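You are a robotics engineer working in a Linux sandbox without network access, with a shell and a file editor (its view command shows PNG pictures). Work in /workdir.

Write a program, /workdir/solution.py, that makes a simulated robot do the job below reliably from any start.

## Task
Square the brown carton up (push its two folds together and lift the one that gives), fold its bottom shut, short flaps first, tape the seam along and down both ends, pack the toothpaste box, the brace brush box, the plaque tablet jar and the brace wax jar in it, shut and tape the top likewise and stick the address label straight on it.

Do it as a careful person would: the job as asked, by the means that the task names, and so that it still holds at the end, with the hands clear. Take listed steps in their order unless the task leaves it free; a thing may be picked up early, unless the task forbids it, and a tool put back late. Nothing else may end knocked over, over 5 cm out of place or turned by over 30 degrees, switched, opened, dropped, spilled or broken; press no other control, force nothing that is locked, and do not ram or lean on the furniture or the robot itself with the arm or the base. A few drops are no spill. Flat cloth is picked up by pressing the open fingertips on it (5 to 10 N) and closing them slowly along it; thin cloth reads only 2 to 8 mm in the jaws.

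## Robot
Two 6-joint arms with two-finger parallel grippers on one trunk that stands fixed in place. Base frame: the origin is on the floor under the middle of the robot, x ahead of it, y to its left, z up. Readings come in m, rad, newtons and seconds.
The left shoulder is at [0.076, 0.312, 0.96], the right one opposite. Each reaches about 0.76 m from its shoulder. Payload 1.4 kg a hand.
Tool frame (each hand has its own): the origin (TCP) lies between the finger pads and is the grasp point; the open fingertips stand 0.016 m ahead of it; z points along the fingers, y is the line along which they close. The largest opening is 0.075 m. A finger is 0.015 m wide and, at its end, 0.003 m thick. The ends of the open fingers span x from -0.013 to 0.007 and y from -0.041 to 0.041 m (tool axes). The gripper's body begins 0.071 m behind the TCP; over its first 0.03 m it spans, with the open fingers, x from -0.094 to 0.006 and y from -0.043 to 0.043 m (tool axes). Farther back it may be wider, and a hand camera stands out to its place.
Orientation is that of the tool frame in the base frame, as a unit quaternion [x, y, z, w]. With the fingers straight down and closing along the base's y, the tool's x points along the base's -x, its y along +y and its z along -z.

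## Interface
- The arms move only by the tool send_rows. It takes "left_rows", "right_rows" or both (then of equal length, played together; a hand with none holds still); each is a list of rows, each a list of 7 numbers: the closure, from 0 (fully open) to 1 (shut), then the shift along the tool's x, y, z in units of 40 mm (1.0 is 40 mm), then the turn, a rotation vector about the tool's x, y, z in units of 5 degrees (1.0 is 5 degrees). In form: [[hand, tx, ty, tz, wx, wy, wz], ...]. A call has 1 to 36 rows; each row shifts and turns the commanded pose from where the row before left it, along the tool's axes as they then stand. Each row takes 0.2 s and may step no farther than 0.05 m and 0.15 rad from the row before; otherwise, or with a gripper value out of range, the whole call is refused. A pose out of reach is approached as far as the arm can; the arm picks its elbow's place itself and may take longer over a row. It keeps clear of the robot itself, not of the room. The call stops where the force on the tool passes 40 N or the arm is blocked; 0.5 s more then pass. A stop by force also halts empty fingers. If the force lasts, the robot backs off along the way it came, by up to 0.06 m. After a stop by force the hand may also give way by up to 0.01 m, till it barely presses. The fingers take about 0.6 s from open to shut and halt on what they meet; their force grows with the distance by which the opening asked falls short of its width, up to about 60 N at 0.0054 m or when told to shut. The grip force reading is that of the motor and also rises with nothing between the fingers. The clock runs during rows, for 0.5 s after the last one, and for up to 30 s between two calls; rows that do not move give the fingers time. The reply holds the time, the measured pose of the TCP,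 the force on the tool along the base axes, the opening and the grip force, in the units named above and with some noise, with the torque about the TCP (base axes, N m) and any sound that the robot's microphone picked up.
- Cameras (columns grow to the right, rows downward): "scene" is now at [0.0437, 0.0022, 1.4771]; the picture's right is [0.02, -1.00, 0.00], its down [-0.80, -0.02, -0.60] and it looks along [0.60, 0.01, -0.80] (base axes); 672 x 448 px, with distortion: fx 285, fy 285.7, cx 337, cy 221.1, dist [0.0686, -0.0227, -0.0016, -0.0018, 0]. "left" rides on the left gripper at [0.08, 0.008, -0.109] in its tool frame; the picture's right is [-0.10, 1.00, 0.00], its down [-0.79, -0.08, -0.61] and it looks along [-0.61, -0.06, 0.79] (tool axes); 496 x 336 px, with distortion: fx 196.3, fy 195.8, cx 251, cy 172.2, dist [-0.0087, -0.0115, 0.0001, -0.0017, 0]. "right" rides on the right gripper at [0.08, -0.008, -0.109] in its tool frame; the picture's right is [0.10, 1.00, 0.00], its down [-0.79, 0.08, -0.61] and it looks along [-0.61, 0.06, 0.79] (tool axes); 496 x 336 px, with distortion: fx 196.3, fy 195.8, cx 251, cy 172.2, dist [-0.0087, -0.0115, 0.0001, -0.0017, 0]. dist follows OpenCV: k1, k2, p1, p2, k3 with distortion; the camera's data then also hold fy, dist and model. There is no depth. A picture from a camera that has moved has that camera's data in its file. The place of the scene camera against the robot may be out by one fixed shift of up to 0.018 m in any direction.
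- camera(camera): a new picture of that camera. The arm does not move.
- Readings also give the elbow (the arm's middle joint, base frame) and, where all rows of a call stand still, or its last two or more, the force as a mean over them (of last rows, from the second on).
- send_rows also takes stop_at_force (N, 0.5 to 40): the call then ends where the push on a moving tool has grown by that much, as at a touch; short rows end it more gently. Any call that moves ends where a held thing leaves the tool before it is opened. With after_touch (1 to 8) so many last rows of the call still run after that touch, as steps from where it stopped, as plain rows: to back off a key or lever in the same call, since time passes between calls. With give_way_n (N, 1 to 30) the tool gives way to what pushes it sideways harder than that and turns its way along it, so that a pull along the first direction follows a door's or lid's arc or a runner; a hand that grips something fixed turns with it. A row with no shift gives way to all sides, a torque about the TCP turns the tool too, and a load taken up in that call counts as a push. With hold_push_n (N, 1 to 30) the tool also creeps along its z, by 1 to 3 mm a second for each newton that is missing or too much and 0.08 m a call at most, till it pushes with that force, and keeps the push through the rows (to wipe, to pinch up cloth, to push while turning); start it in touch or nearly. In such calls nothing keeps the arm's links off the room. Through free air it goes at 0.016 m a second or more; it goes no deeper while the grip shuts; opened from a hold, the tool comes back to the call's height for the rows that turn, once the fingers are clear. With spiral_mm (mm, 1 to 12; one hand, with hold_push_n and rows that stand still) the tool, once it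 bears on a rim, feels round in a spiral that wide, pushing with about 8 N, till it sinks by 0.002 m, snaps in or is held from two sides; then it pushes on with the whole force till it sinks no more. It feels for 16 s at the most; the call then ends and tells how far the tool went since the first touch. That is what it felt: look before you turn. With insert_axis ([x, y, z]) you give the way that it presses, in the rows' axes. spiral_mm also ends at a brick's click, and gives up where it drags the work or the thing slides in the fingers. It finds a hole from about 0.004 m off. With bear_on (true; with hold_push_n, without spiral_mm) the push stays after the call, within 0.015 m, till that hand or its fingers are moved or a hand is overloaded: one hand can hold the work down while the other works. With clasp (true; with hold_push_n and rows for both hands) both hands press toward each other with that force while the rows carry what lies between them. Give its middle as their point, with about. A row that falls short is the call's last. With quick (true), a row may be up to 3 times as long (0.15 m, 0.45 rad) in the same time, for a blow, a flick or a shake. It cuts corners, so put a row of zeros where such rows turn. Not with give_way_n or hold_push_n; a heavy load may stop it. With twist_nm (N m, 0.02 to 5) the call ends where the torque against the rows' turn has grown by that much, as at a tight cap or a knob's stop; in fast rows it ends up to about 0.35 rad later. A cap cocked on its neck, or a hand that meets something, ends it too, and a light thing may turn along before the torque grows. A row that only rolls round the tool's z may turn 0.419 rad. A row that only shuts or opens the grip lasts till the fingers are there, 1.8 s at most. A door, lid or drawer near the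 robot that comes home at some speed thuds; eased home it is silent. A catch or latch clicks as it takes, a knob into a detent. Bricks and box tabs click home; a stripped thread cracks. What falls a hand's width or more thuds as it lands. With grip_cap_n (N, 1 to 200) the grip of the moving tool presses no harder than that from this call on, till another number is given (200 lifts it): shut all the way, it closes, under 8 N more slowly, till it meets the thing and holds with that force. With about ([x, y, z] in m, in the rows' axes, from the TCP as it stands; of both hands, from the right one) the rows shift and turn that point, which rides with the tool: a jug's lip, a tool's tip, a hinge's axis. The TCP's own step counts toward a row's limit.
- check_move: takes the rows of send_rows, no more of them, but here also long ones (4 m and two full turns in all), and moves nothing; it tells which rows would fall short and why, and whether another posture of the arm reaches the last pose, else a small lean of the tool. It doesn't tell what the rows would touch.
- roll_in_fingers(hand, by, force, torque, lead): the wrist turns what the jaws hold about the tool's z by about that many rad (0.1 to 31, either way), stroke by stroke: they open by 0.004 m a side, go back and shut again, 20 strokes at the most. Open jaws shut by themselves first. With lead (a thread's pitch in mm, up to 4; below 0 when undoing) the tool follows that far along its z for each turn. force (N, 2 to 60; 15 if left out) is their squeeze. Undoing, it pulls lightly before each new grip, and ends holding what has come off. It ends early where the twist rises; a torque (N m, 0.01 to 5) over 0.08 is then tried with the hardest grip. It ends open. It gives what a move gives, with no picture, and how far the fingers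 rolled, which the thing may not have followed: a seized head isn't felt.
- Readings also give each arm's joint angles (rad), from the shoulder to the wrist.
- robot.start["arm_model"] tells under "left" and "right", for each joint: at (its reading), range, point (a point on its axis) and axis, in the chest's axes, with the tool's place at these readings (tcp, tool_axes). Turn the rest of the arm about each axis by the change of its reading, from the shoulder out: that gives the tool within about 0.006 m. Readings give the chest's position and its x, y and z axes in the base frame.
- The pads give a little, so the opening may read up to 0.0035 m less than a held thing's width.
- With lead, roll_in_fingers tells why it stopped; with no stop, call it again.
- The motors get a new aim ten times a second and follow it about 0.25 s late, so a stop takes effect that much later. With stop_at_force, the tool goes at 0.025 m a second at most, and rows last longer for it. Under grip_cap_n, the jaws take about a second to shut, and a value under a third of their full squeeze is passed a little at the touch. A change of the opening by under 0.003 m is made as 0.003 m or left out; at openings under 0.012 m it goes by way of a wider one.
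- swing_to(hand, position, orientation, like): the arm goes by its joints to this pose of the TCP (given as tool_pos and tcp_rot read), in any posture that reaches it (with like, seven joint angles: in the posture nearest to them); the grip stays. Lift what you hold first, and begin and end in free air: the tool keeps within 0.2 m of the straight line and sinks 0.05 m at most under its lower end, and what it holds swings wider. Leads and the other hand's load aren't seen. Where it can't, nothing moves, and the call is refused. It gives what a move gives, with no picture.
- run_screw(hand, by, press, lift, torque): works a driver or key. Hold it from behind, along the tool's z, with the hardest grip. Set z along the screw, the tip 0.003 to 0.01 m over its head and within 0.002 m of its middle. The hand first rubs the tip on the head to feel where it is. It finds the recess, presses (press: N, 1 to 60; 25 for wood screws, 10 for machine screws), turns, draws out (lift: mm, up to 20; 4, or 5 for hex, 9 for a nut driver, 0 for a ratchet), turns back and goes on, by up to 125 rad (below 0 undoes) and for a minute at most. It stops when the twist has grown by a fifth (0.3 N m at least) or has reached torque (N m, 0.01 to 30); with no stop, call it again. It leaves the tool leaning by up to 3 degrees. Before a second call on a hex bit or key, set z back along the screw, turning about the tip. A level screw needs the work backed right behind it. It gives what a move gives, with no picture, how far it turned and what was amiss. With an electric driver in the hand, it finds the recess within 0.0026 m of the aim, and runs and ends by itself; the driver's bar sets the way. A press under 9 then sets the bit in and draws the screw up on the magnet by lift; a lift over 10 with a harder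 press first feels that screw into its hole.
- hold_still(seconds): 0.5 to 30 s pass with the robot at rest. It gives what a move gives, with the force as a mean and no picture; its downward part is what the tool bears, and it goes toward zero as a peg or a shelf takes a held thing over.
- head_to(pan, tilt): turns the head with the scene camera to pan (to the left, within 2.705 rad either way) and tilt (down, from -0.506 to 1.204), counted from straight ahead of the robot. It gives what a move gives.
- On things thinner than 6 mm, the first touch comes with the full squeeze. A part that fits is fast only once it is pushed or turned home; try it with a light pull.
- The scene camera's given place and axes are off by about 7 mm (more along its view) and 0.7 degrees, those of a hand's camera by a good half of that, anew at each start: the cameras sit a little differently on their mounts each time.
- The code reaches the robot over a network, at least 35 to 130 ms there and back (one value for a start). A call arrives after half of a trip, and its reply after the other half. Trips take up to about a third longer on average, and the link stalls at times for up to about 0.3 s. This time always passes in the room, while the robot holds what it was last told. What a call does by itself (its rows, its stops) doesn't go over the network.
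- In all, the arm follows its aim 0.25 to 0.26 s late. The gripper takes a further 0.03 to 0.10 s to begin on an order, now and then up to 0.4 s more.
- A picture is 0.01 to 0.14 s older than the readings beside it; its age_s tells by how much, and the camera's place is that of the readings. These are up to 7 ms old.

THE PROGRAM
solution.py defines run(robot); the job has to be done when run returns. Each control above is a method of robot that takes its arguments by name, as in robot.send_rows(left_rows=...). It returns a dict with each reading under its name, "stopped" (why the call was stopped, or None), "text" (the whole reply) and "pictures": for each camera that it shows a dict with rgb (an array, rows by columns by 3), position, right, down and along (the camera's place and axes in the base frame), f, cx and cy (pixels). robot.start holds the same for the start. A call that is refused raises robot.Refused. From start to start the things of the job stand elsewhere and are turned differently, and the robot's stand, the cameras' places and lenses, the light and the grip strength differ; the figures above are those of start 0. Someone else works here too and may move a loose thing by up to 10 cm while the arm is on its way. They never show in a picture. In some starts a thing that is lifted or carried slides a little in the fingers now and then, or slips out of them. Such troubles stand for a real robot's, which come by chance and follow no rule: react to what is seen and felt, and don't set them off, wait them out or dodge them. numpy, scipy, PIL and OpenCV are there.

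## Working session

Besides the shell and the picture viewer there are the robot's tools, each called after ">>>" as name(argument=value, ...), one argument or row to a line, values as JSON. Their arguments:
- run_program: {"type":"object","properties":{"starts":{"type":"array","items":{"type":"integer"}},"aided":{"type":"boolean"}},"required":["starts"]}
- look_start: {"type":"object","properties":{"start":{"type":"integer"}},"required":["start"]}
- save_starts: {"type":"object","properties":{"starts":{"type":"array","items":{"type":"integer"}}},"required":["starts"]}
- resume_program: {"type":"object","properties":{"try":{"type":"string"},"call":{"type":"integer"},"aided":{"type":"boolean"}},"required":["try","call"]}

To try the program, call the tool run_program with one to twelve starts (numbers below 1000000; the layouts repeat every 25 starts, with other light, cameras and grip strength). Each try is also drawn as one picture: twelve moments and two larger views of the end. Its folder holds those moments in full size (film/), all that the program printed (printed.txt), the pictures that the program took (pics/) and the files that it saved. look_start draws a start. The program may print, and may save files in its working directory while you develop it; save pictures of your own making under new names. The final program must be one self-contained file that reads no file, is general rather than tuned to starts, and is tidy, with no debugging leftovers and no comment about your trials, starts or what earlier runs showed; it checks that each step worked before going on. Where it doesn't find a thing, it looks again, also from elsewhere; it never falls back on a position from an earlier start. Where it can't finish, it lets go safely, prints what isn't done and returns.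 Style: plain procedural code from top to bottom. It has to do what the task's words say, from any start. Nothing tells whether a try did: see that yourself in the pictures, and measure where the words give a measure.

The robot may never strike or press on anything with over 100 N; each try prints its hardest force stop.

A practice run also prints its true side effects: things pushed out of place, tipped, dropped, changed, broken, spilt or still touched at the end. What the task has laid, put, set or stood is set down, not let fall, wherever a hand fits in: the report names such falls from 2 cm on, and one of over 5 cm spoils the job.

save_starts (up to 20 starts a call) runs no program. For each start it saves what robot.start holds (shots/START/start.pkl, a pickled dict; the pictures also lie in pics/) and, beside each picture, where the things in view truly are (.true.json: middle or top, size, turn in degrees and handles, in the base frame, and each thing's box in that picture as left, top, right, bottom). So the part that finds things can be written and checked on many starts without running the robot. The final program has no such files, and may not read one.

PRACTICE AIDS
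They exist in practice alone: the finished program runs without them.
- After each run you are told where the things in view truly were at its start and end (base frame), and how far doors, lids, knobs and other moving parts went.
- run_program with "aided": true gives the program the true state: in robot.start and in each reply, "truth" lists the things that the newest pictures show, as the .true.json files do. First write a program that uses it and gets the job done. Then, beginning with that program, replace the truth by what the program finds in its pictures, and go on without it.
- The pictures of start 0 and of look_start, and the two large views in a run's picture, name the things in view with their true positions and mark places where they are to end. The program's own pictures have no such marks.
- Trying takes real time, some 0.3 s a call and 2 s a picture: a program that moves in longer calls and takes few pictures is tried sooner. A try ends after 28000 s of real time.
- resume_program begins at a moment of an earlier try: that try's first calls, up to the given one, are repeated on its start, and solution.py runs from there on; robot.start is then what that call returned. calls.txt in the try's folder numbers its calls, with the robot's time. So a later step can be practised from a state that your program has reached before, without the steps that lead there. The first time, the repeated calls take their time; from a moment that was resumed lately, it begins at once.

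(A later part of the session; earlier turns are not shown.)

```bash
cd /workdir && sed -n 560,1116p dev/job.py
```

```text
        moved = changed(box, np.r_[share * (c - box.c)[:2], share * (yaw - box.yaw), np.zeros(5)])
        middle, out, along = crease(moved, NEAR)
        return at("left", middle + out * BOARD / 2 - 0.01 * along + (0.042 + lift) * Z, rz(moved.yaw) @ pinching(45, 90), gap=gap)

    swing(left=way(0, 0.07, 0.05), wait=1)
    require(glance("left") and size(S.box.c - box.c) < 0.012, "the carton has moved")
    go(left=way(0), step=0.015)
    grip("left", 0.015)
    grip("left", 0, cap=25, thing="carton")
    go(left=[way(share, 0.003) for share in (0.25, 0.5, 0.75, 1)], step=0.012, turn=4)
    go(left=way(1, -0.001), step=0.005)
    grip("left", 0.045, wait=3)
    go(left=way(1, 0.07), step=0.02)
    box = recheck(variant(c=c, yaw=yaw))
    require(size(box.c - c) < 0.025 and abs(box.yaw - yaw) < 8, "the carton did not come along")


def along_seam(tilt):
    """The left hand leaning in over the carton's left end, with its jaws across the seam."""
    return lean(S.box.yaw - 90, tilt)


def on_far_flap(angle, reach, **how):
    return on_flap("left", FAR, along_seam(30), angle, reach, gap=0.04, **how)


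def fold_near_flap():
    """The right hand folds the near flap while the left one backs the carton at the far flap."""
    R, far = toward(NEAR, 50, -90), on_far_flap

    def near(angle, reach, **how):
        return on_flap("right", NEAR, R, angle, reach, **how)

    if S.box.upper[NEAR] > 38:
        return
    swing(left=far(0, 0.057, clear=0.018, lift=0.05), right=near(0, 0.057, clear=0.03, lift=0.04))
    go(left=far(0, 0.026, clear=0.018), right=near(0, 0.057, clear=0.018), step=0.02)
    break_crease("right", NEAR, R, 0, 8, lambda force: far(0, 0.026, inward=force))
    go(right=[near(80, 0.055, push=5), near(90, 0.052, push=8)], left=[far(0, 0.026), far(0, 0.035, clear=0.01)], step=0.005); tr("near down")
    go(right=[near(70, 0.052, clear=0.005), near(50, 0.052, clear=0.012), near(50, 0.052, clear=0.02, lift=0.05)],
       left=[far(0, 0.057, clear=0.015), far(0, 0.057, clear=0.02, lift=0.05)], step=0.01)
    box = recheck(variant(upper=V(0, 88, 52, 88)), flaps=(4, 3, 8, 3))
    require(box.upper[NEAR] > 38, "the near flap does not stay folded")


def fold_far_flap():
    """The right hand's open jaws hold the near flap, the short flaps and the carton down; the left hand folds the far flap."""
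    R, far = toward(NEAR, 35, -90), on_far_flap

    def hold(lift=0.0, away=0.0, down=0.0, inward=0.0):
        c, out, _ = crease(S.box, NEAR)
        point = c + (0.003 + away - 0.025 * cos(35)) * out + (0.004 + lift - 0.025 * sin(35)) * Z
        return at("right", point, R, -inward * out - down * Z, gap=0.05)

    if S.box.upper[FAR] > 38:
        return
    swing(left=far(0, 0.057, clear=0.018, lift=0.05), right=hold(0.09, 0.02))
    go(left=far(0, 0.057, clear=0.015), right=hold(0.05, 0.015), step=0.02)
    go(right=[hold(0.02, 0.014, 3), hold(0.003, 0.01, 10), hold(down=14)], step=0.005); tr("cradle", mm(relative(S.box, tips("right"))))
    require(tips("right")[2] < crease(S.box, NEAR)[0][2], "the near flap does not go down")
    break_crease("left", FAR, along_seam(30), 0.04, 8, lambda force: hold(down=14, inward=0.8 * force))
    go(left=[far(75, 0.05, push=5), far(90, 0.045, push=9)], right=hold(down=12), step=0.005); tr("far down", round(felt_angle("left", FAR, 90)))
    go(left=[far(70, 0.04, clear=0.005), far(50, 0.05, clear=0.01), far(50, 0.05, clear=0.02, lift=0.05)],
       right=[hold(0.01, 0.005, 5), hold(0.04, 0.015), hold(0.09, 0.03)], step=0.01)
    box = recheck(variant(upper=V(50, 88, 52, 88)), flaps=(10, 3, 6, 3))
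    require(min(box.upper[[FAR, NEAR]]) > 35, "the long flaps do not stay folded")


# ---------------------------------------------------------------- taping

END, TAIL = LENGTH / 2 + BOARD + 0.012, (0.043, 0.048)


def on_top(v, u, height=0.0):
    """A point over the shut long flaps."""
    return within(S.box, v, u, crease(S.box, FAR)[0][2] - TABLE + BOARD + height)


def rolling(u, height, pitch, along=0.0, down=0.0, v=0.0):
    """The upright gun with its roller's axle at this place by the seam and its handle pitched forward."""
    G = rz(S.box.yaw)
    axes = G @ rot(X, -pitch) @ np.array([[0, 0, -1], [0, -1, 0], [-1, 0, 0]])
    return holding(on_top(v, u, height), axes, G @ V(0, along, -down))


def aside():
    """The upright gun beside the carton, where it can be turned over."""
    return rolling(-0.16, TABLE + 0.19 - on_top(0, 0)[2], 0, v=-0.11)


def straddle(height, down=0.0, back=0.0):
    """The left hand's open jaws on both long flaps, pushing down and back toward the right end."""
    return at("left", on_top(0, 0.065, height), along_seam(35), rz(S.box.yaw) @ V(0, -back, -down), 0.07)


def steady(height, down=0.0, v=0.05):
    """The shut left hand on the far flap, out of the gun's way."""
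    return at("left", on_top(v, 0.02, height), lean(-82, 60, -30), -down * Z, 0)


def rips():
    """How often the tape has been heard to come off its roll, as it does while it is being laid."""
    return S.heard.count("rip")


def shut_long_flaps():
    """Bring the upright gun before the right end, then press both long flaps down with the left hand."""
    swing(right=aside())
    go(right=[rolling(-0.16, -0.01, 0, v=-0.04), rolling(-END - 0.02, -TAIL[0], -8)], step=0.03)
    swing(left=straddle(0.1), wait=1)
    require(glance("left"), "the carton has moved")
    go(left=straddle(0.04), step=0.015)
    go(left=[straddle(0.025, 2), straddle(0.012, 8), straddle(0, 16)], step=0.005); tr("straddle", mm(relative(S.box, tips("left") - on_top(0, 0) + S.box.c)))


def tape_first_end(push):
    """Roll up the right end, hop over its edge and roll on to the middle. Tells whether the tape came along."""
    go(right=[rolling(-END + 0.003, -TAIL[0], -8), rolling(-END, -TAIL[0], -8, push)], left=[straddle(0, 16), straddle(0, 16, push - 3)], step=0.004); tr("press", *where())
    go(right=[rolling(-END, -0.02, -8, push, -0.5), rolling(-END, -0.012, -8, push - 1)], step=0.004); tr("up", *where())
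    before = rips()
    go(right=[rolling(-END - 0.003, -0.011, -8), rolling(-END - 0.003, 0.006, -5), rolling(-END + 0.006, 0.02, -3)], left=straddle(0, 16), step=0.005)
    for u in (-0.089, -0.076):
        go(right=[rolling(u, 0.02, 0), rolling(u, 0.008, 0), rolling(u, 0.01, 0, 0, push)], step=0.004); tr("land", *where())
        if held_gun()[0][2] > on_top(0, 0)[2] - 0.003:
            break
        go(right=[rolling(-END - 0.003, 0.006, -5), rolling(-END + 0.006, 0.025, -3)], step=0.005)
    go(right=rolling(-0.015, 0.01, 0, 0.5, push), step=0.006); tr("mid", *where())
    if rips() > before + 1:
        return True
    go(right=[rolling(-0.015, 0.03, 0), rolling(-END - 0.015, 0.03, -5), rolling(-END - 0.015, -TAIL[0], -8)], step=0.012)


def tape_seam():
    """From the middle on the tape holds the flaps, so the left hand moves aside."""
    go(left=[straddle(0.004, 8), straddle(0.008), straddle(0.05)], step=0.008)
    go(left=[at("left", on_top(0.08, 0.1, 0.06), along_seam(45), gap=0), steady(0.05, v=0.12)])
    go(right=[rolling(0.03, 0.01, 15, 0, 7), rolling(0.08, 0.01, 45, 0, 7)], step=0.006, turn=3); tr("late", *where())
    go(left=[steady(0.03), steady(0.01)], step=0.015)
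    go(left=[steady(0), steady(0, 19)], step=0.005); tr("hold", mm(relative(S.box, tips("left") - on_top(0, 0) + S.box.c)))


def tape_second_end(push):
    """Roll to the edge, hop over it and roll down the left end. Tells whether the tape came along."""
    go(right=rolling(0.098, 0.01, 52, 0.3, push), step=0.004); tr("end", *where())
    top, before = (held_gun()[0] - on_top(0, 0))[2] - 0.012, rips()
    go(right=[rolling(0.1, top + 0.014, 52), rolling(END + 0.006, top + 0.008, 52), rolling(END + 0.006, top - 0.009, 52)], step=0.004); tr("edge", *where())
    go(right=[rolling(END, top - 0.009, 52, -1), rolling(END, top - 0.011, 52, 2 - push), rolling(END, top - 0.014, 52, -push, 0.5),
              rolling(END, -TAIL[1], 52, -push, 0.5)], step=0.004); tr("down", *where())
    if rips() > before:
        return True
    go(right=[rolling(END + 0.012, -TAIL[1], 52), rolling(END + 0.012, 0.03, 52), rolling(0.075, 0.03, 52)], step=0.012)
    go(right=[rolling(0.075, 0.01, 52), rolling(0.075, 0.01, 52, 0, push)], step=0.004)


def cut_tape():
    """Pitch the gun back till its blade cuts the tape, and take both hands off."""
    for pitch in (42, 32, 22):
        before = len(S.heard)
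        go(right=rolling(END + 0.0004 * (45 - pitch), 0.002 - TAIL[1], pitch, -3), step=0.004, turn=2); tr("cut", pitch, *where())
        if S.heard[before:][-1:] == ["snap"]:
            break
    go(right=[rolling(END + 0.012, 0.002 - TAIL[1], pitch), rolling(END + 0.025, 0.002 - TAIL[1], 40)], step=0.01); tr("off", *where())
    go(left=[steady(0.003, 6), steady(0.008), steady(0.06, v=0.09)], step=0.008)
    rest("left")
    go(right=[rolling(END + 0.03, 0.06, 30), rolling(0, 0.08, 10), aside()], step=0.03)


def tape():
    """One strip up the right end, along the seam and down the left end, while the left hand holds the carton."""
    if min(room("right", *holding(*lying(S.gun, lift), grasp=GRASPS["reversed"])) for lift in (0, 0.1)) < 2 or abs(S.gun.yaw) < 30:
        take_gun("plain")
        lay_gun(parking_place()); say("park", mm(S.gun.c), round(S.gun.yaw))
    take_gun("reversed")
    shut_long_flaps()
    S.heard = []
    require(any(tape_first_end(push) for push in (7, 8.5, 10)), "the tape does not stick")
    tape_seam()
    down = any(tape_second_end(push) for push in (7, 8.5))
    cut_tape()
    lay_gun(S.gun)
    S.taped = True
    find_carton(variant(upper=np.full(4, 90.0)), reach=0.04, flaps=1)
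    seam = np.array([on_top(v, u) for v in (-0.008, 0.008) for u in np.linspace(-0.09, 0.09, 19)]); say("  seam", coloured(S.view, "orange", seam).mean())
    require(down and coloured(S.view, "orange", seam).mean() > 0.9, "the tape does not hold")


# ---------------------------------------------------------------- turning the carton over

def bring_round(c, yaw):
    """Turn and slide the shut carton by two corners of its top."""
    for _ in range(4):
        box = S.box
        if size(box.c - c) < 0.015 and abs(box.yaw - yaw) < 5:
            return
        height = on_top(0, 0)[2] - TABLE
        drag(box, c, yaw, {"left": (0.045, 0.075, height), "right": (-0.045, -0.075, height)}, {"left": lean(-45, 30), "right": lean(40, 30)}, 3)
        find_carton(box, reach=0.06, turn=30, flaps=1)
    raise Trouble("the carton does not slide round")


def tumble():
    """Clasp the upturned carton by its ends, off its middle, so that it swings onto its far side when lifted."""
    if S.box.lying:
        return
    bring_round(S.bench.c, 0)
    box = S.box
    G, offset, start = rz(box.yaw), 0.042, 0.116

    def clasp(*stages):
        return {side: [at(side, within(box, v, -s * (LENGTH / 2 + BOARD + clear), height),
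                          G @ rot(Y, roll) @ lean(72 * s, 83, 90 * s), s * force * G[:, 1], 0)
                       for v, height, clear, force, roll in stages] for side, s in MIRROR.items()}

    swing(**clasp((-offset, 0.2, 0.05, 0, 0)))
    go(**clasp((-offset, start + 0.03, 0.03, 0, 0), (-offset, start, 0.02, 0, 0)), step=0.02)
    go(**clasp((-offset, start, -0.003, 0, 0), (-offset, start, 0, 7, 0)), step=0.004); tr("clasp", *[mm(relative(box, tips(s))) for s in SIDES])
    for stage in ((0.015 - offset, start + 0.025, 0, 7, 0), (0.025 - offset, 0.175, 0, 7, 10), (0.015 - offset, 0.185, 0, 7, 25), (-offset, 0.18, 0, 7, 30), (-offset, 0.14, 0, 7, 20), (-offset, 0.0715 + offset, 0, 7, 10)):
        go(**clasp(stage), step=0.006, turn=3); tr("tumble", *[mm(relative(box, tips(s))) for s in SIDES])
    go(**clasp((-offset, 0.0715 + offset, 0, 0, 10), (-offset, 0.0715 + offset, 0.025, 0, 10)), step=0.006)
    go(**clasp((-offset, 0.2, 0.06, 0, 0)))
    box = find_carton(carton(within(box, 0.01 - offset, 0, 0), box.yaw, 180 - box.skew, lower=90, lying=True), box, reach=0.08, skew=1)
    require(box.lying, "the carton did not swing over")


# ---------------------------------------------------------------- packing

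def article(name, colour, sides, off_middle, dip, place, hand):
    """A thing to pack: how far off its middle it is gripped and how its free end dips, where the fingertips let go and how they point."""
    return SimpleNamespace(name=name, colour=colour, sides=V(*sides), off_middle=off_middle, dip=dip, place=place, hand=hand)


# The boxes lie across the carton and the jars stand near its middle, where the short flaps swing clear of them.
ITEMS = (article("toothpaste box", "blue", (0.125, 0.036, 0.03), 0.038, 8, (-0.035, -0.016, 0.040), (0, 0)),
         article("brace brush box", "green", (0.09, 0.045, 0.022), 0.032, 22, (-0.037, -0.062, 0.046), (0, 16)),
         article("plaque tablet jar", "purple", (0.038, 0.038, 0.04), 0, 0, (0.013, 0.033, 0.042), (-90, 0)),
         article("brace wax jar", "orange", (0.042, 0.042, 0.032), 0, 0, (-0.038, 0.036, 0.038), (0, 0)))
SQUARE = np.array([(-0.5, -0.5), (0.5, -0.5), (0.5, 0.5), (-0.5, 0.5)])
DISC = np.array([(cos(a) / 2, sin(a) / 2) for a in range(0, 360, 20)])


def postures(item):
    """How an item may rest: its sides, its outline, the outline of its top's coloured part, and its yaw."""
    length, width, height = item.sides
    if item.off_middle:
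        return ([(item.sides, SQUARE, SQUARE * (1, 0.58) + (0, 0.21), yaw) for yaw in range(0, 360, 3)]
                + [(V(length, height, width), SQUARE, SQUARE, yaw) for yaw in range(0, 180, 3)])
    return [(item.sides, DISC, DISC, None)] + [(V(height, width, width), SQUARE, SQUARE, yaw) for yaw in range(0, 180, 10)]


def match_item(view, item, middle, sides, foot, top, yaw):
    """Colour on the item's top counts for a place, colour around its silhouette against it, print on its white strip for it."""
    half, height, G = int(sides[0] / 2 / CELL) + 14, 0.004 + sides[2], rz(yaw or 0)
    mask, origin = colour_map(view, item.colour, height, middle, half * CELL + 0.025)
    rim, face = (points * sides[:2] @ G[:2, :2].T for points in (foot, top))
    silhouette = np.r_[rim, rim + (view.p[:2] - middle - rim) * sides[2] / (view.p[2] - TABLE)]
    template = np.full((2 * half + 1,) * 2, -1, np.float32)
    for points, value in ((silhouette, 0), (rim, -1), (face, 1)):
        cv2.fillConvexPoly(template, cv2.convexHull(np.rint(16 * (points / CELL + half)).astype(np.int32)), value, shift=4)
    _, score, _, cell = cv2.minMaxLoc(cv2.matchTemplate(morphed(mask, cv2.MORPH_CLOSE, 0.006).astype(np.float32), template, cv2.TM_CCORR))
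    c = on_table(origin + (V(*cell) + half) * CELL)
    score = score / (template > 0).sum() - 0.1 * (sides is not item.sides)
    if top is not foot:
        strip = c + height * Z + np.linspace(V(-0.45, -0.29, 0), V(0.45, -0.29, 0), 60) * sides @ G.T
        score += min(sample(view, strip).mean(1).std(), 0.2) - 0.1
    return SimpleNamespace(c=c, yaw=yaw, sides=sides, score=score)
< truncated lines 266-276 >
... S.box) > 0.012 and not hidden(view.p, point[None], carton_quads(S.box))[0]
        if free and 0.25 < area < 3.5 and size(middle - near[:2]) < reach:
            found += [match_item(view, item, middle, *posture) for posture in postures(item)]
    return max((match for match in found if match.score > 0.45), key=lambda match: match.score, default=None)


def eased(side, point, R, axis=None):
    """R, tilted away from the robot about an axis as little as lets the wrist reach the point."""
    if axis is None:
        axis = rz(heading(point - V(0.06, -0.3 * MIRROR[side], 0))) @ Y
    return max((rot(axis, -tilt) @ R for tilt in range(0, 46, 3)), key=lambda Q: min(room(side, point - TIP * Q[:, 2], Q), 6))


BITE, OVER = 0.0105, 0.215


def approach(item, lying):
    """The azimuth of the hand that takes an item with most room to the carton and in the wrist."""
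    def merit(azimuth):
        ends = lying.c + np.array([V(-0.12, 0, 0), V(0.1, 0, 0), V(0, 0.05, 0), V(0, -0.05, 0)]) @ rz(azimuth).T
        wrist = room("left", lying.c + 0.04 * Z, lean(azimuth, 0))
        return min(outside(ends, S.box).min(), 0.02) + 0.002 * min(wrist, 10) - 0.00005 * abs(wrap(azimuth + 90 * bool(item.off_middle)))

    return max(range(-90, 91, 30) if lying.yaw is None else (lying.yaw, lying.yaw + 180), key=merit)


def locate(item):
    """Look for the item outside the carton: in the scene picture or else from over the tray, then from right above it."""
    rest()
    near = see_item(look("scene"), item, S.tray.c - 0.1 * Y, 0.45)
    if not near:
        swing(left=facing(S.tray.c - 0.08 * X, lean(-20, 15), 0.36), wait=1)
        near = see_item(look("left"), item, S.tray.c - 0.08 * X, 0.3)
    for _ in range(4):
        if near:
            swing(left=facing(near.c + near.sides[2] * Z, eased("left", near.c + 0.1 * Z, lean(approach(item, near), 0)), 0.21), wait=1)
            before, near = near, see_item(look("left"), item, near.c, 0.15)
            if near and size(near.c - before.c) < 0.03:
                return near


def pick(item, lying):
    """Take the item by its upper edge, a box near one end, and lift it above the flaps."""; say("  item", mm(lying.c), lying.yaw, round(lying.score, 2), mm(lying.sides))
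    azimuth, (_, width, height) = approach(item, lying), lying.sides
    lying.bite = BITE if item.off_middle or lying.yaw is None else width / 2 + 0.004
    point = lying.c - (item.off_middle + 0.0015) * rz(azimuth)[:, 0] + (0.004 + height - lying.bite) * Z

    def over(lift):
        return at("left", point + lift * Z, eased("left", point + lift * Z, lean(azimuth, item.dip)))

    go(left=(*over(0.05)[:2], min(width + 0.028, JAWS)), step=0.03)
    go(left=[over(0.025), over(0)], step=0.01); tr("at", mm(tips("left") - point))
    grip("left", 0, cap=15, wait=8, thing="item")
    S.way_back = [over(TABLE + OVER - point[2]), over(0.03), over(0)]
    require(abs(opening("left") - width + 0.002) < 0.006, f"the {item.name} was missed"); tr("held", mm(opening("left")))
    go(left=over(0.02), step=0.008)
    go(left=[over(lift) for lift in np.linspace(0.06, TABLE + OVER - point[2], 4)], step=0.02)


def overhang(view, item, lying):
    """How much farther than intended the held box reaches out from the fingertips toward the camera."""
    reach, bottom = np.arange(0.05, 0, -0.001), lying.sides[2] - lying.bite
    points = np.stack(np.broadcast_arrays(reach[:, None], np.linspace(-0.01, 0.01, 7), bottom), -1)
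    seen = coloured(view, item.colour, tips("left") + points @ (pose("left")[1] @ rot(Y, item.dip)).T)
    return reach[(seen.mean(1) > 0.3).argmax()] - (item.sides[0] / 2 - item.off_middle - 0.0015)


def put_in(item, lying):
    """Carry the held item over the flaps, lower it as deep as the hand goes and let it go."""
    def way(height, shift=0.0):
        point, (azimuth, roll) = within(S.box, item.place[0] + shift, item.place[1], height), item.hand
        return at("left", point, eased("left", point, lean(S.box.yaw + azimuth, 0) @ rot(X, roll * min(1, (OVER - height) / 0.06))))

    halfway = between(aim("left"), way(OVER), 0.5, TIP * Z)
    go(left=[(halfway[0] + 0.005 * Z, halfway[1]), way(OVER)], step=0.025, turn=5, wait=1)
    view = look("left")
    require(glance("left", view), "the carton has moved")
    shift = np.clip(overhang(view, item, lying), -0.015, 0.008) if item.off_middle else 0; say("  shift", mm(shift))
    heights = np.linspace(OVER, item.place[2], 7)
    go(left=[way(height, shift) for height in heights], step=0.01, turn=4); tr("low", mm(relative(S.box, tips("left"))), mm(opening("left")))
    require(opening("left") > lying.sides[1] - 0.008, f"the {item.name} has slipped out")
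    grip("left", opening("left") + 0.012)
    go(left=[way(height, shift) for height in heights[::-1]], step=0.02)


def packed(item):
    """Look down into the carton for the item's colour."""
    point = within(S.box, 0, -0.02, OVER + 0.015)
    swing(left=at("left", point, eased("left", point, lean(S.box.yaw - 90, 0)), gap=JAWS), wait=2)
    floor = np.array([within(S.box, v, u, 0.035) for v in np.arange(-0.066, 0.067, 0.003) for u in np.arange(-0.096, 0.097, 0.003)])
    area = coloured(look("left"), item.colour, floor).sum() * 0.003 ** 2; say("  area", round(area / item.sides[:2].prod(), 2))
    return area > 0.2 * item.sides[:2].prod()


def pack(item):
    lying = locate(item)
    if lying:
        pick(item, lying)
        put_in(item, lying)
    require(packed(item), f"the {item.name} is not in the carton")


# ---------------------------------------------------------------- the label

LABEL, PINCH = V(0.102, 0.066), 0.036


def see_label(view, height, near, reach, yaw=0):
    """The place and yaw at which the label's outline has most white inside it and least around it."""
    mask, origin = colour_map(view, "white", height, near, reach + 48 * CELL)
    mask = cv2.GaussianBlur(morphed(mask, cv2.MORPH_CLOSE, 0.008).astype(np.float32), (0, 0), 1.2)
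    grid, found = np.stack(np.meshgrid(*[np.arange(-48, 49) * CELL] * 2), -1), []
    for turn in np.arange(yaw - 40, yaw + 40, 1.0):
        beyond = (abs(grid @ rz(turn)[:2, :2]) - LABEL / 2).max(-1)
        inside = np.clip(0.5 - beyond / CELL, 0, 1)
        around = (1 - inside) * (beyond < 0.008)
        _, score, _, cell = cv2.minMaxLoc(cv2.matchTemplate(mask, (inside / inside.sum() - around / around.sum()).astype(np.float32), cv2.TM_CCORR))
        found.append(SimpleNamespace(c=on_table(origin + (V(*cell) + 48) * CELL), yaw=turn, score=score))
    return max((label for label in found if label.score > 0.45), key=lambda label: label.score, default=None)


def pinch_at(point, yaw, pitch, gap=None, offset=np.zeros(3), twist=0):
    """Jaws across the label's end, which points along yaw and down by pitch, and sits in them with an offset and twist."""
    A = rz(yaw) @ rot(Y, pitch) @ rz(-twist)
    return at("right", point - A @ offset, A @ lean(-35, 90, 90), gap=gap)


def take_label():
    """Raise the end of the label that stands out of the feeder on the lower finger, pinch it there and lift it off."""
    near = S.feeder.c - 0.03 * X
    for _ in range(4):
        swing(right=facing(near + 0.075 * Z, lean(-20, 10), 0.2), wait=1)
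        label = see_label(look("right"), 0.075, near, 0.14)
        if not label:
            rest()
            near = (see_label(look("scene"), 0.075, S.feeder.c, 0.2) or SimpleNamespace(c=near)).c
        elif size(label.c - near) > 0.03:
            near = label.c
        else:
            break
    require(label, "the label is not to be seen on its feeder"); say("  label", mm(label.c), round(label.yaw, 1))

    def end(x, y, z, pitch, gap=None):
        return pinch_at(label.c + rz(label.yaw) @ V(x - PINCH, y, 0.075 + z), label.yaw, pitch, gap)

    swing(right=end(-0.03, 0.01, 0.05, 48, 0.05), wait=1)
    label = see_label(look("right"), 0.075, label.c, 0.015, label.yaw); say("  closer", label and (mm(label.c), label.yaw, round(label.score, 2)))
    require(label, "the label has moved")
    go(right=[end(-0.015, 0.005, 0.008, 48), end(0.002, 0, -0.002, 48)], step=0.01); tr("under", mm(tips("right") - label.c))
    go(right=[end(0.006, 0, 0.002, 48, 0.041), end(0.01, 0, 0.006, 48, 0.032)], step=0.003, wait=2); tr("touch", mm(tips("right") - label.c), mm(TRUTH.get("address label", {}).get("centre", 0)))
    go(right=[end(0.009, 0, 0.014, 48, 0.025), end(0.008, 0, 0.022, 48, 0.015)], step=0.004)
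    grip("right", 0, cap=20, thing="label"); tr("pinched", opening("right"), mm(tips("right") - label.c), mm(TRUTH.get("address label", {}).get("centre", 0)))
    go(right=[end(-0.005, 0, 0.045, 55), end(-0.02, 0, 0.12, 55)], step=0.006)


def seen_from(view, point, A):
    """The view in a frame in which the plane through a point with the axes A is the table top, and the point its origin."""
    return SimpleNamespace(**{**vars(view), "p": (view.p - point) @ A + TABLE * Z, "R": A.T @ view.R})


def stick_label():
    """Land the label's free end on the near flap and lower the rest. The left hand pins it while the right one pulls off."""
    def arc(angle, pitch, lift=-0.003, beyond=0.0, ahead=0.0):
        point = on_top(-0.03, ahead + LABEL[0] / 2 - (length + beyond) * cos(angle), (length + beyond) * sin(angle) + lift)
        return pinch_at(point, S.box.yaw + 90, pitch, offset=offset, twist=twist)

    def dab(u, height=0.0, down=0.0):
        return at("left", on_top(-0.03, u, height), along_seam(40), -down * Z, 0.03)

    if not S.held["right"]:
        take_label()
    length, offset, twist = LABEL[0] / 2 + PINCH, np.zeros(3), 0
    swing(left=facing(on_top(0, 0.05), along_seam(20), 0.28), wait=1)
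    require(glance("left"), "the carton has moved")
    go(left=facing(on_top(-0.03, 0.09, 0.07), along_seam(20), 0.25))
    swing(right=arc(65, 62, 0.025, ahead=0.06), wait=3)
    A = rz(S.box.yaw + 90) @ rot(Y, 66)
    label = see_label(seen_from(look("left"), tips("right") + PINCH * A[:, 0], A), 0, np.zeros(3), 0.03)
    S.held["right"] = label and "label"
    require(label, "the label is not in the fingers"); say("  in hand", mm(label.c), round(label.yaw, 1))
    length, offset, twist = length + label.c[0], (label.c[1] - (PINCH + label.c[0]) * sin(label.yaw)) * Y, label.yaw
    go(right=arc(65, 62, 0.02), step=0.012)
    go(right=[arc(65, 62, 0.012), arc(62, 60), arc(50, 55), arc(35, 50), arc(20, 45), arc(10, 42)], step=0.005); tr("laid", *lab())
    swing(left=dab(0.03, 0.05))
    go(left=[dab(0.012, 0.015), dab(0.008, -0.001), dab(0.008, 0, 11)], step=0.005); tr("pinned", *lab())
    grip("right", 0.015)
    go(right=arc(6, 42, 0, 0.038), step=0.005); tr("pulled", *lab())
    go(right=arc(25, 50, 0, 0.06), step=0.01)
    rest("right")
    go(left=[dab(0.008, 0, 4), dab(0.008, 0.012)], step=0.006)
    for u in (-0.04, -0.014, 0.038):
        go(left=[dab(u, 0.012), dab(u, -0.001), dab(u, 0, 5), dab(u, 0.012)], step=0.006)
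    rest()


def check_label():
    swing(left=facing(on_top(0, 0.04), along_seam(15), 0.27), wait=1)
    view = look("left")
    require(glance("left", view), "the carton has moved")
    label = see_label(view, on_top(0, 0)[2] - TABLE, on_top(-0.03, 0), 0.05, S.box.yaw + 90); say("  on top", label and (mm(relative(S.box, label.c)), round(label.yaw - S.box.yaw - 90, 1)))
    require(label and abs(label.yaw - S.box.yaw - 90) < 8, "the label does not lie straight on the carton")
    rest()


# ---------------------------------------------------------------- the job

def let_go():
    """Draw the hands out of the work. The gun and an item go back to where they were taken; the label stays in the fingers."""
    for side in SIDES:
        (p, R), thing = pose(side), S.held[side]
        with suppress(Trouble):
            if thing == "gun" and opening(side) > 0.015:
                go(right=(p + 0.08 * Z, R), step=0.02)
                if held_gun()[1][2, 2] < 0.8:
                    go(right=aside(), step=0.03)
                lay_gun(S.gun)
            elif thing == "item" and opening(side) > 0.015:
                go(left=[(V(p[0], p[1], max(p[2], TABLE + OVER + TIP)), R)] * (p[2] > TABLE + 0.1 or outside(p, S.box) == 0) + S.way_back[:-1], step=0.025)
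                go(left=S.way_back[-1], step=0.008)
        with suppress(Trouble):
            S.pivot[side] = TIP * Z
            if S.held[side] not in (None, "label"):
                grip(side, min(opening(side) + 0.025, JAWS))
            p, R = pose(side)
            if size(p - REST[side][0]) > 0.03:
                go(**{side: (p - 0.05 * R[:, 2], R)}, step=0.02)
        with suppress(Trouble):
            rest(side)


def attempt(step, *states):
    """Do a step. After a mishap, find the carton again, as it was or changed to one of these states, and start over."""
    for tries_left in (3, 2, 1, 0):
        try:
            return step()
        except Trouble as trouble:
            pass; say("MISHAP", trouble, frames(trouble)); tr("then")
            if not tries_left:
                raise
        let_go()
        with suppress(Trouble):
            if find_carton(S.box, *[variant(**state) for state in states]).skew < 165:
                recheck(S.box, flaps=8, skew=4); mark("again")


def shut_and_tape():
    attempt(fold_short_flaps, *[{"upper": V(0, left, 0, right)} for left, right in ((0, 25), (28, 28), (60, 60), (88, 88))]); mark("short")
    attempt(turn_carton, {"yaw": 35}, {"yaw": S.bench.yaw}); mark("turn")
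    attempt(fold_near_flap, *[{"upper": V(0, 88, near, 88)} for near in (25, 50)]); mark("near")
    attempt(fold_far_flap, *[{"upper": V(far, 88, 50, 88)} for far in (25, 50)]); mark("far")
    attempt(tape, {"upper": V(50, 90, 50, 90)}, {"upper": V(90, 90, 90, 90)}); mark("tape")


def run(robot):
    begin(robot)
    undone = ["squaring the carton up", "shutting and taping its bottom", "packing it", "shutting and taping its top", "labelling it"]
    try:
        rest()
        S.robot.head_to(pan=0.0, tilt=1.05)
        attempt(calibrate)
        attempt(survey)
        plan(); mark("cal")
        attempt(square_up, *[{"skew": skew} for skew in (178, 150, 125, 100)]); mark("square")
        undone.pop(0)
        attempt(stand_up, {"lying": False, "c": S.stand, "yaw": 10}); mark("stand")
        shut_and_tape()
        undone.pop(0)
        attempt(tumble, {"lying": True, "lower": 90, "upper": np.zeros(4)}); S.round = 1; mark("tumble")
        attempt(stand_up, {"lying": False, "c": S.stand, "yaw": 10}); mark("stand")
        for item in ITEMS:
            attempt(lambda: pack(item)); mark(item.name)
        undone.pop(0)
        attempt(lambda: recheck(S.box)); mark("filled")
        shut_and_tape()
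        attempt(put_gun_back); mark("gun")
        undone.pop(0)
        attempt(stick_label); tr("label", *lab())
        attempt(check_label)
        print("The carton is packed, taped and labelled.")
    except Trouble as trouble:
        let_go()
        print(f"Stopped because {trouble}. Not done: {', '.join(undone)}."); say("GAVE UP", trouble)
```

```bash
cd /workdir && sed -n 820,840p dev/job.py; cat dev/e2.py; cat tools/mk2.py; cat dev/dry.py; cat dev/o.py; ls dev tools; cat tools/sum.py
```

```text
    score = score / (template > 0).sum() - 0.1 * (sides is not item.sides)
    if top is not foot:
        strip = c + height * Z + np.linspace(V(-0.45, -0.29, 0), V(0.45, -0.29, 0), 60) * sides @ G.T
        score += min(sample(view, strip).mean(1).std(), 0.2) - 0.1
    return SimpleNamespace(c=c, yaw=yaw, sides=sides, score=score)


def see_item(view, item, near, reach):
    """The item, if it is to be seen outside the carton near this place."""
    mask, origin = colour_map(view, item.colour, item.sides[2], near, reach + item.sides[0])
    mask = morphed(morphed(mask, cv2.MORPH_CLOSE, 0.006), cv2.MORPH_OPEN, 0.007)
    stats, middles = cv2.connectedComponentsWithStats(morphed(mask, cv2.MORPH_CLOSE, 0.022))[2:]
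    found = []
    for area, middle in zip(stats[1:, 4] * CELL ** 2 / item.sides[:2].prod(), middles[1:] * CELL + origin):
        point = on_table(middle, 0.03)
        free = outside(point, S.box) > 0.012 and not hidden(view.p, point[None], carton_quads(S.box))[0]
        if free and 0.25 < area < 3.5 and size(middle - near[:2]) < reach:
            found += [match_item(view, item, middle, *posture) for posture in postures(item)]
    return max((match for match in found if match.score > 0.45), key=lambda match: match.score, default=None)


def main():
    final_run(S.robot)
import sys,glob,base64,zlib,os,pickle,re
# mk2.py exp.py [run call [start]]
os.chdir('/workdir')
src=open('dev/core.py').read()+(open('dev/job.py').read() if os.path.exists('dev/job.py') else '')
src=src.replace('\ndef run(robot):','\ndef final_run(robot):')
blob=None
if len(sys.argv)>2:
    d=sorted(glob.glob(f'runs/{int(sys.argv[2]):03d}_'+(f'start{sys.argv[4]}' if len(sys.argv)>4 else '*')))[0]
    blob=base64.b64encode(zlib.compress(pickle.load(open(d+'/snap.pkl','rb'))[int(sys.argv[3])])); print('resume',d,sys.argv[3])
src+='BLOB = %r\n'%blob+open('dev/dbg.py').read()+open(sys.argv[1]).read()
compile(src,'s','exec'); open('solution.py','w').write(src)
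"""dry run: perfect robot, no vision; logs joint room and clearances per function"""
exec(open('/workdir/dev/o.py').read()); exec(open('/workdir/dev/balls.py').read())
import inspect as _i, collections
LOG=[]
def frames():
    f=sys._getframe(1)
    while f: yield SimpleNamespace(function=f.f_code.co_name); f=f.f_back
say=tr=mark=lambda *a,**k:None
where=lab=lambda:()
def require(c,w): pass
def look(n): return None
def glance(*a): return True
def find_carton(*g,**k): rest(); S.box=S.guess=g[0]; return S.box
def see_gun(v,near,r): return SimpleNamespace(c=near.c,yaw=near.yaw)
def see_item(v,item,near,r):
    o={'blue':(0.098,0),'green':(0.015,0),'purple':(-0.08,0.04),'orange':(-0.08,-0.038)}[item.colour]
    return SimpleNamespace(c=S.tray.c+V(*o,0),yaw=270 if item.off_middle else None,sides=item.sides,score=1)
def overhang(*a): return 0
def coloured(*a): return np.ones(9999)
def patch(v,colour,h,sides,near,*a,**k): return SimpleNamespace(c=on_table(near),yaw=k.get('yaw',0))
def seen_from(*a): return None
def read_pose(side): return S.aim[side]
def opening(side): return S.gap[side] or 0.02
def play(paths,**o):
    names=[f.function for f in frames() if f.function not in ('play','travel','go','swing','grip','<module>','whole','both','slide','drag','<dictcomp>','attempt','<lambda>')]
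    for k in range(max(map(len,paths.values()))):
        dev={}
        for side,path in paths.items():
            p,R,g=path[min(k,len(path)-1)]; q,Q=reachable(side,p,R); a,A=S.aim[side]; S.aim[side]=(q,Q); S.gap[side]=g; dev[side]=(size(q-p+(Q-R)@S.pivot[side]),size(turn_of(R.T@Q)),size(q-a),size(turn_of(A.T@Q)))
        LOG.append(SimpleNamespace(f='<'.join(names[:2]),moving=list(paths),dev=dev,aim=dict(S.aim),gap=dict(S.gap),box=copy.deepcopy(S.box),gun=S.gun,grasp=getattr(S,'grasp',None),round=S.round,call=S.n))
    S.n+=1
_loaded=loaded; LOADS=[True]
def loaded(side,p,R,*l): return _loaded(side,p,R,*l) if LOADS[0] else (p,R)
def layout(tx,ty,fx=0.02,gyaw=0):
    S.x=np.zeros(N); S.aim={s:REST[s] for s in SIDES}; S.gap={s:JAWS for s in SIDES}; S.pivot={s:TIP*Z for s in SIDES}; S.heard=[]; S.taped=False; S.round=0; S.grasp=None; S.n=0
    S.tray=SimpleNamespace(c=on_table(V(tx,ty)),yaw=90); S.home=S.gun=SimpleNamespace(c=on_table(V(tx-0.087,ty-0.56)),yaw=gyaw); S.feeder=SimpleNamespace(c=on_table(V(tx+fx,ty-0.72)),yaw=0); S.front=tx-0.2
    S.box=carton(V(tx-0.03,ty-0.25),5,178,lying=True); LOG.clear(); plan()
def limit(side,p,R):
    q=joints(side,p,R); m=np.minimum(q-LIMITS[:,0],LIMITS[:,1]-q); r=room(side,p,R)
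    return r,(f'J{m.argmin()+1}' if r>=m.min()-1e-6 else 'trunk')
def slab(A,c,half,h,yaw=0): return from_box(A,SimpleNamespace(c=on_table(c),yaw=yaw),h,half)
def gun_balls(e):
    if e.grasp is None: return placed(GUNB,*lying(e.gun))
    p,R=e.aim['right']; G=R@e.grasp[1].T; return placed(GUNB,p+G@(ROLLER-e.grasp[0]),G)
def report(tag,rmin=4,cmin=0.004,only=None):
    W=collections.OrderedDict(); t=S.tray.c
    card=np.array([(t[0]+0.20+0.6*z+0.02,y,TABLE+z-0.01,0.02) for z in np.arange(0,0.3,0.03) for y in t[1]-0.25+np.arange(-0.2,0.21,0.03)])
    for e in LOG:
        if only and not any(o in e.f for o in only): continue
        B=LOADS[0] or {s:arm_balls(s,*e.aim[s],e.gap[s]) for s in SIDES}; g=gun_balls(e); w=W.setdefault((e.round,e.f),{})
        def note(k,v,lim,sc=1000):
            if v<lim and v*sc<w.get(k,(1e9,))[0]: w[k]=(v*sc,e.call)
        for s in e.moving:
            r,j=limit(s,*e.aim[s]); d=e.dev[s]; note(f'{s[0]}{j}',r,0,1); note(f'{s[0]}{j}mm',-d[0],-0.002); note(f'{s[0]}{j}lean',-d[1],-2,1); note(f'{s[0]}STEP',-d[2],-0.049); note(f'{s[0]}TURN',-d[3],-8.5,1)
            if LOADS[0]: continue
            A=B[s]
            note(f'{s[0]}-shirts',slab(A,t+V(-0.015,0.23,0),(0.1,0.085),0.063),cmin)
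            if 'label' not in e.f: note(f'{s[0]}-feeder',slab(A,S.feeder.c,(0.06,0.06),0.076),cmin)
            note(f'{s[0]}-card',apart(A,card),cmin)
            if e.round==0 or 'stand' in e.f: note(f'{s[0]}-items',min(slab(A,t+V(*o,0),h,z) for o,h,z in (((0.098,0),(0.018,0.0625),0.034),((0.015,0),(0.0225,0.045),0.026),((-0.08,0.04),(0.018,0.018),0.044),((-0.08,-0.038),(0.019,0.019),0.036))),cmin)
            if not(s=='right' and (e.grasp or 'gun' in e.f)): note(f'{s[0]}-gun',apart(A,g),cmin)
            note(f'{s[0]}-table',(A[12:,2]-A[12:,3]).min()-TABLE,0)
        if LOADS[0]: continue
        note('arms',apart(B['left'],B['right']),cmin)
        if e.grasp:
            note('gun-larm',apart(B['left'],g),cmin); note('gun-feeder',slab(g,S.feeder.c,(0.06,0.06),0.076),cmin); note('gun-card',apart(g,card),cmin); note('gun-pole',apart(g,POLE),cmin)
            if 'tape_' not in e.f or 'gun' in e.f or g[-5,2]>TABLE+0.1 and size((g[-5,:3]-e.box.c)[:2])>0.17: note('gun-box',from_box(g,e.box,(0.106 if e.box.lower else 0.176)+0.04*('first' in e.f)) if not e.box.lying else 1,cmin)
    return W
def both(tx,ty,job=None,rmin=4,cmin=0.004,**k):
    W={}
    for on in (True,False):
        LOADS[0]=on; layout(tx,ty,**k); (job or whole)()
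        for key,w in report('',rmin,cmin).items():
            for a,v in w.items(): W.setdefault(key,{})[a]=min(v,W.get(key,{}).get(a,v))
    print(f'## {tx} {ty}:',' ; '.join(f"{r}{f.split('<')[0]}: "+' '.join(f'{k}={v[0]:.0f}' for k,v in w.items()) for (r,f),w in W.items() if w))
def whole():
    make_room(); square_up(); stand_up(0); inspect(); fold_short_flaps(); turn_carton(S.bench.c,S.bench.yaw); fold_long_flaps(); tape()
    bring_round(S.bench.c,0); tumble(); S.round=1; stand_up(90); inspect()
    for item in ITEMS: pack(item); packed(item)
    fold_short_flaps(); turn_carton(S.bench.c,S.bench.yaw); fold_long_flaps(); tape(); put_gun_back(); take_label(); stick_label()
"""offline: core + job + helpers"""
import sys,os,glob,pickle,time
sys.path[:0]=['/workdir/dev','/workdir/tools']
BLOB=None
exec(open('/workdir/dev/core.py').read()+(open('/workdir/dev/job.py').read() if os.path.exists('/workdir/dev/job.py') else '')+open('/workdir/dev/dbg.py').read())
from montage import montage
loud=sight; sight=_sight
S.x=np.zeros(N); S.P=np.diag(DOUBT**2); S.n=0
def rundir(n,st=None): return sorted(glob.glob(f'/workdir/runs/{int(n):03d}_'+('*' if st is None else f'start{st}')))[0]
def pics(n,st=None):
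    D=pickle.load(open(rundir(n,st)+'/pics.pkl','rb'))
    for d in D: d['P']['rgb']=cv2.imdecode(d['P']['rgb'],1); d['T']={t['name']:t for t in d['truth'] or []}
    return D
def state(d):
    for k,v in pickle.loads(d['S']).items(): setattr(S,k,v)
def draw(view,shape,z,im=None,col=(0,255,255),zoom=2):
    im=cv2.resize(view.rgb,None,fx=zoom,fy=zoom,interpolation=cv2.INTER_CUBIC) if im is None else im
    place,_=outline(view,shape,z,8/zoom)
    for u in place(z): cv2.circle(im,tuple(np.rint(((u+0.5)*zoom-0.5)*16).astype(int)),14,col,-1,cv2.LINE_AA,4)
    return im
def refit(d,zoom=1,crop=None):
    state(d); v=develop(d['name'],d['P']); r=sight(v,shape_of(S.guess)); im=cv2.resize(v.rgb,None,fx=zoom,fy=zoom,interpolation=cv2.INTER_CUBIC)
    place,normal=outline(v,shape_of(S.guess),r.z,6 if d['name']!='scene' else 3.5); uv=place(r.z); e,dark=edge_strength(v,uv,normal,6,True)
    m=2.5*1.5*gaussian_filter1d(e,1.5,1,mode='constant')[:,12]
    for u,a,k in zip(uv,m,dark[:,12]): cv2.circle(im,tuple(np.rint(((u+0.5)*zoom-0.5)*16).astype(int)),16,(0,0,255) if k else (0,255,0) if a>0.12 else (255,255,0) if a>0.05 else (255,0,0),-1,cv2.LINE_AA,4)
    print(d['n'],d['name'],f'{r.score:.0f}/{r.share:.2f}/{r.count}',mm(r.z[:3]),np.round(r.z[3:6],1),np.round(r.z[6:]*[1e3,1e3,1,1,1,1,1,1],1))
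    return im if crop is None else im[crop[1]*zoom:crop[3]*zoom,crop[0]*zoom:crop[2]*zoom]
def wall(d,end,box=None,top=0.125):
    state(d); v=develop(d['name'],d['P']); b=box or S.box
    vs=np.arange(-0.08,0.08,0.0005)*-end; hs=np.arange(top,-0.005,-0.0005)
    P=b.c+np.stack(np.broadcast_arrays(vs[None,:],end*0.1035,hs[:,None]),-1)@rz(b.yaw).T
    im=cv2.remap(v.rgb,pixels(v,P).astype(np.float32),None,cv2.INTER_CUBIC)
    for h in np.arange(0,top,0.01):
        y=int((top-h)/0.0005); cv2.line(im,(0,y),(12,y),(255,255,255),1); cv2.putText(im,str(int(round(h*1000))),(14,y+4),0,0.35,(255,255,255),1)
    return im
dev:
aik.py
balls.py
cloud.py
coll.py
core.py
dbg.py
dry.py
e1.py
e2.py
e3.py
geom.py
job.py
kin.py
lib0.py
o.py
off.py
ov.py
probe1.pkl
sph.py
starts.py
steps.py
vis0.py
vis1.py

tools:
ed.py
final.py
hp.py
last.py
mk.py
mk2.py
montage.py
ortho.py
sum.py
# sum.py run [start] [-v] : compact summary of logs
import sys,glob,re
v='-v' in sys.argv; a=[x for x in sys.argv[1:] if x[0]!='-']
for d in sorted(glob.glob(f'/workdir/runs/{int(a[0]):03d}_start'+(a[1] if len(a)>1 else '*')),key=lambda p:int(p.split('start')[-1])):
    print('==',d.split('/')[-1]); marks=[]
    try: L=open(d+'/log.txt').read().split('\n')
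    except Exception as e: print('no log'); continue
    for l in L:
        if v:
            if 'sight' not in l and 'bend' not in l and '  scene' not in l: print(l[:170])
        elif ' MARK ' in l: m=re.match(r'\[(\d+)\] MARK (\w+)',l); marks.append(m[2]+m[1])
        elif re.search(r'MISHAP|FAILED|GAVE|!!|on top|\] off |\] label ',l) and 'heard: snap' not in l: print(' ',re.sub(r'stopped in (row.*?); the commanded.*?one( stopped.*)?',r'\1',l)[:190])
    if marks: print(' ',' '.join(marks))
```

```bash
cd /workdir && python3 tools/sum.py 94 7 -v | tail -70
```

```text
[307] tumble [-16 101 173] [ -17 -106  167] [ 0  7 -2] [-1 -7  0] BBF=90 FBF=90 LBF=91 LW=87 RBF=91 |[430  14 929] -87 131
[309] tumble [-26 101 182] [ -26 -106  177] [ 0 10  0] [  2 -10   0] BBF=90 FBF=90 LBF=91 LW=87 RBF=91 |[428  14 945] -86 153
[311] tumble [-40 101 179] [ -42 -106  171] [ 0  8 -1] [-2 -7 -1] BBF=90 FBF=90 LBF=91 LW=87 RBF=91 |[416  13 941] -87 159
[313] tumble [-40 101 141] [ -40 -106  139] [-1  8  0] [ 0 -7 -1] BBF=90 BTF=2 FBF=90 LBF=91 LW=87 RBF=91 |[418  14 907] -86 165
[315] tumble [-39 102 117] [ -38 -106  121] [-2 10  2] [ 0 -8  2] BBF=90 FBF=90 LBF=90 LW=87 RBF=90 |[425  15 885] -86 180
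[319] MARK tumble [424  14] yaw 4.4 skew 88.4 [ 0  2 -2  1] err [-1  4  0] LW=87 |[425  15 885] -86 180
[325] pinched 0.0032 [1 0 1] [1 0 0] FTF=-16 LW=87 |[430  10 892] -85 171
[327] hang [-3  0 -1] [0 0 0] FTF=-5 LW=87 |[507  40 814] -80 88
[329] down [ 1 -1  0] [0 0 0] LW=87 |[513  41 794] -80 90
[338] MARK stand [442  29] yaw 10.1 skew 86.8 [-3  0  2  0] err [-1  3  0] LW=87 |[513  42 792] -80 90
[341]   item [659 345 740] 270 1.08 [125  36  30]
[344] at [ 1 -5  4] [2 0 0] [0 0 1] LW=87 |[513  42 792] -80 90
[346] held 38 [0 0 0] [2 0 0] LW=87 |[513  42 792] -80 90
[350]   shift 8
[352] low [-27 -22  42] 38 [ 0  0 -1] [0 0 0] FTF=-2 LW=87 |[513  42 792] -80 90
[356]   area 0.63
[356] MARK toothpaste box [441  29] yaw 10.2 skew 87.1 [-3  0  2  0] err [-2  3  0] FTF=-2 LW=87 |[513  42 792] -80 90
[360]   item [575 346 740] 270 1.05 [90 45 22]
[363] at [ 1 -5  3] [-1  0  0] [0 0 0] FTF=-2 LW=87 |[513  42 792] -80 90
[365] held 44 [ 0 -1  0] [0 0 0] FTF=-2 LW=87 |[513  42 792] -80 90
[369]   shift 2
[371] low [-35 -67  49] 44 [0 0 1] [0 0 0] FTF=-2 LW=87 |[513  42 792] -80 90
[375]   area 0.63
[375] MARK brace brush box [441  29] yaw 10.2 skew 87.2 [-3  0  3  0] err [-2  3  0] FTF=-2 LW=87 |[513  41 792] -80 90
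[379]   item [475 386 740] None 0.92 [38 38 40]
[382] at [ 1 -6  2] [-3  0  1] [ 0 -1  1] FTF=-2 LW=87 |[513  41 792] -80 90
[384] held 37 [-1  0  1] [ 1 -1  1] FTF=-2 LW=87 |[513  41 792] -80 90
[388]   shift 0
[390] low [13 26 46] 37 [ 3 -2  0] [0 0 0] FTF=-2 LW=87 |[513  41 792] -80 90
[394]   area 0.87
[394] MARK plaque tablet jar [441  28] yaw 10.2 skew 87.2 [-4  0  2  0] err [-2  3  0] FTF=-2 LW=87 |[513  41 792] -80 90
[398]   item [476 305 740] None 0.79 [42 42 32]
[401] at [ 3 -6  3] [0 0 0] [0 0 0] FTF=-2 LW=87 |[513  41 792] -80 90
[403] held 41 [-1 -1  0] [0 0 0] FTF=-2 LW=87 |[513  41 792] -80 90
[407]   shift 0
[409] low [-38  31  42] 41 [0 0 1] [ 0  0 -1] LW=87 |[513  41 792] -80 90
[413]   area 0.84
[413] MARK brace wax jar [441  28] yaw 10.2 skew 87.2 [-4  0  3  1] err [-2  3  0] FTF=-2 LW=87 |[513  41 792] -80 90
[420] MARK filled [441  28] yaw 9.7 skew 86.6 [-4  0  3  0] err [-2  3  0] LW=87 |[513  41 792] -80 90
[444] broken [-1 -1  0] [-3 -1 -1] FTF=-2 LTF=27 LW=87 RTF=30 |[514  40 792] -81 90
[451] MARK broken [441  28] yaw 9.6 skew 86.9 [-4 27  2 30] err [-3  4  0] LTF=27 LW=87 |[514  40 792] -81 90
[455] 120 [113, 120] [ 0 -1  3] [-1  1  2] FTF=-2 LTF=110 LW=87 RTF=117 |[514  40 792] -81 90
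[457] 168 [171, 173] [ 2 -6  2] [-2  6  0] FTF=-2 LTF=164 LW=87 RTF=165 |[514  40 792] -81 90
[465] MARK short [440  28] yaw 10.3 skew 88.0 [-5 89  3 90] err [-4  3  0] LTF=91 LW=87 |[514  40 792] -81 90
[481] MARK turn [459  16] yaw 53.1 skew 87.2 [-4 89  3 91] err [-3  4  0]  |[502  71 792] -37 90
[494] near down [-2  0 -1] [-1  0 10] BTF=90 LTF=91 LW=87 RTF=91 |[500  71 792] -37 90
[502] MARK near [460  16] yaw 53.6 skew 87.0 [-2 89 49 91] err [-2  3  0]  |[501  72 792] -37 90
[506] cradle [-64   0  86] [0 0 0] [-4 -4 17] BTF=90 LTF=91 LW=87 RTF=91 |[510  77 792] -37 90
[510] !!  left hand out of reach, approached as far as the arm can: row 5 (row 5: the arm would meet the other arm; short by 0.004 m and 0.0 rad)
[511] !!  left hand out of reach, approached as far as the arm can: row 1 (row 1: the arm would meet the other arm; short by 0.018 m and 0.052 rad) / right hand out of re
[511] MISHAP a move was cut short (out of reach) fold_far_flap:1161 break_crease:1044
[512] then [4 2 2] [-4 -6 14] BTF=90 FTF=48 LTF=91 LW=87 RTF=91 |[510  77 792] -37 90
[516] !!  right hand out of reach, approached as far as the arm can: row 26 (row 26: joint 4 at its end (1 is at the shoulder); short by 0.008 m and 0.07 rad)
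[524] MARK again [447  13] yaw 52.8 skew 87.0 [20 88 53 92] err [-1  3  0] LW=87 |[489  68 792] -38 90
[528] cradle [-77  -5  84] [1 0 0] [-9 -6 21] BTF=90 FTF=23 LTF=91 LW=87 RTF=91 |[491  70 792] -37 90
[530] !! stopped in row 13 (left hand): the arm was blocked (hand on something outside); the commanded pose is now the measured one stopped in row 13 (left hand): the arm
[530] MISHAP a move was cut short (stopped in row 13 (left hand): the arm was blocked (hand on something outside); the commanded pose is now the measured one) fold_far_fl
[531] then [1 0 2] [-1 -1  2] BTF=75 FTF=41 LTF=91 LW=87 RTF=91 |[492  70 792] -37 90
[542] MARK again [451  15] yaw 53.4 skew 86.9 [23 89 53 92] err [-1  4  0]  |[492  71 792] -37 90
[546] cradle [-75   1  83] [1 1 1] [-7 -6 21] BTF=90 FTF=23 LTF=91 LW=87 RTF=91 |[502  78 792] -37 90
[553] far down 91 [-5 -2 15] [-2 -2 13] BTF=90 FTF=24 LTF=91 LW=87 RTF=91 |[502  79 792] -37 90
[561] MISHAP the long flaps do not stay folded fold_far_flap:1166
[562] then [0 0 1] [0 0 0] LW=87 |[502  79 792] -37 90
[569] MARK again [462  23] yaw 53.5 skew 86.9 [24 88 53 92] err [0 4 0] LW=87 |[502  79 792] -37 90
[573] cradle [-72   2  84] [0 0 1] [-6 -6 19] BTF=90 FTF=24 LTF=91 LW=87 RTF=91 |[513  89 792] -36 90
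[580] far down 92 [-5  0 13] [3 1 9] BTF=90 FTF=24 LTF=91 LW=87 RTF=91 |[519  94 792] -37 90
[588] MISHAP the long flaps do not stay folded fold_far_flap:1166
[589] then [0 0 0] [ 1 -1  1] LTF=91 LW=87 |[519  94 792] -37 90
[589] GAVE UP the long flaps do not stay folded
```

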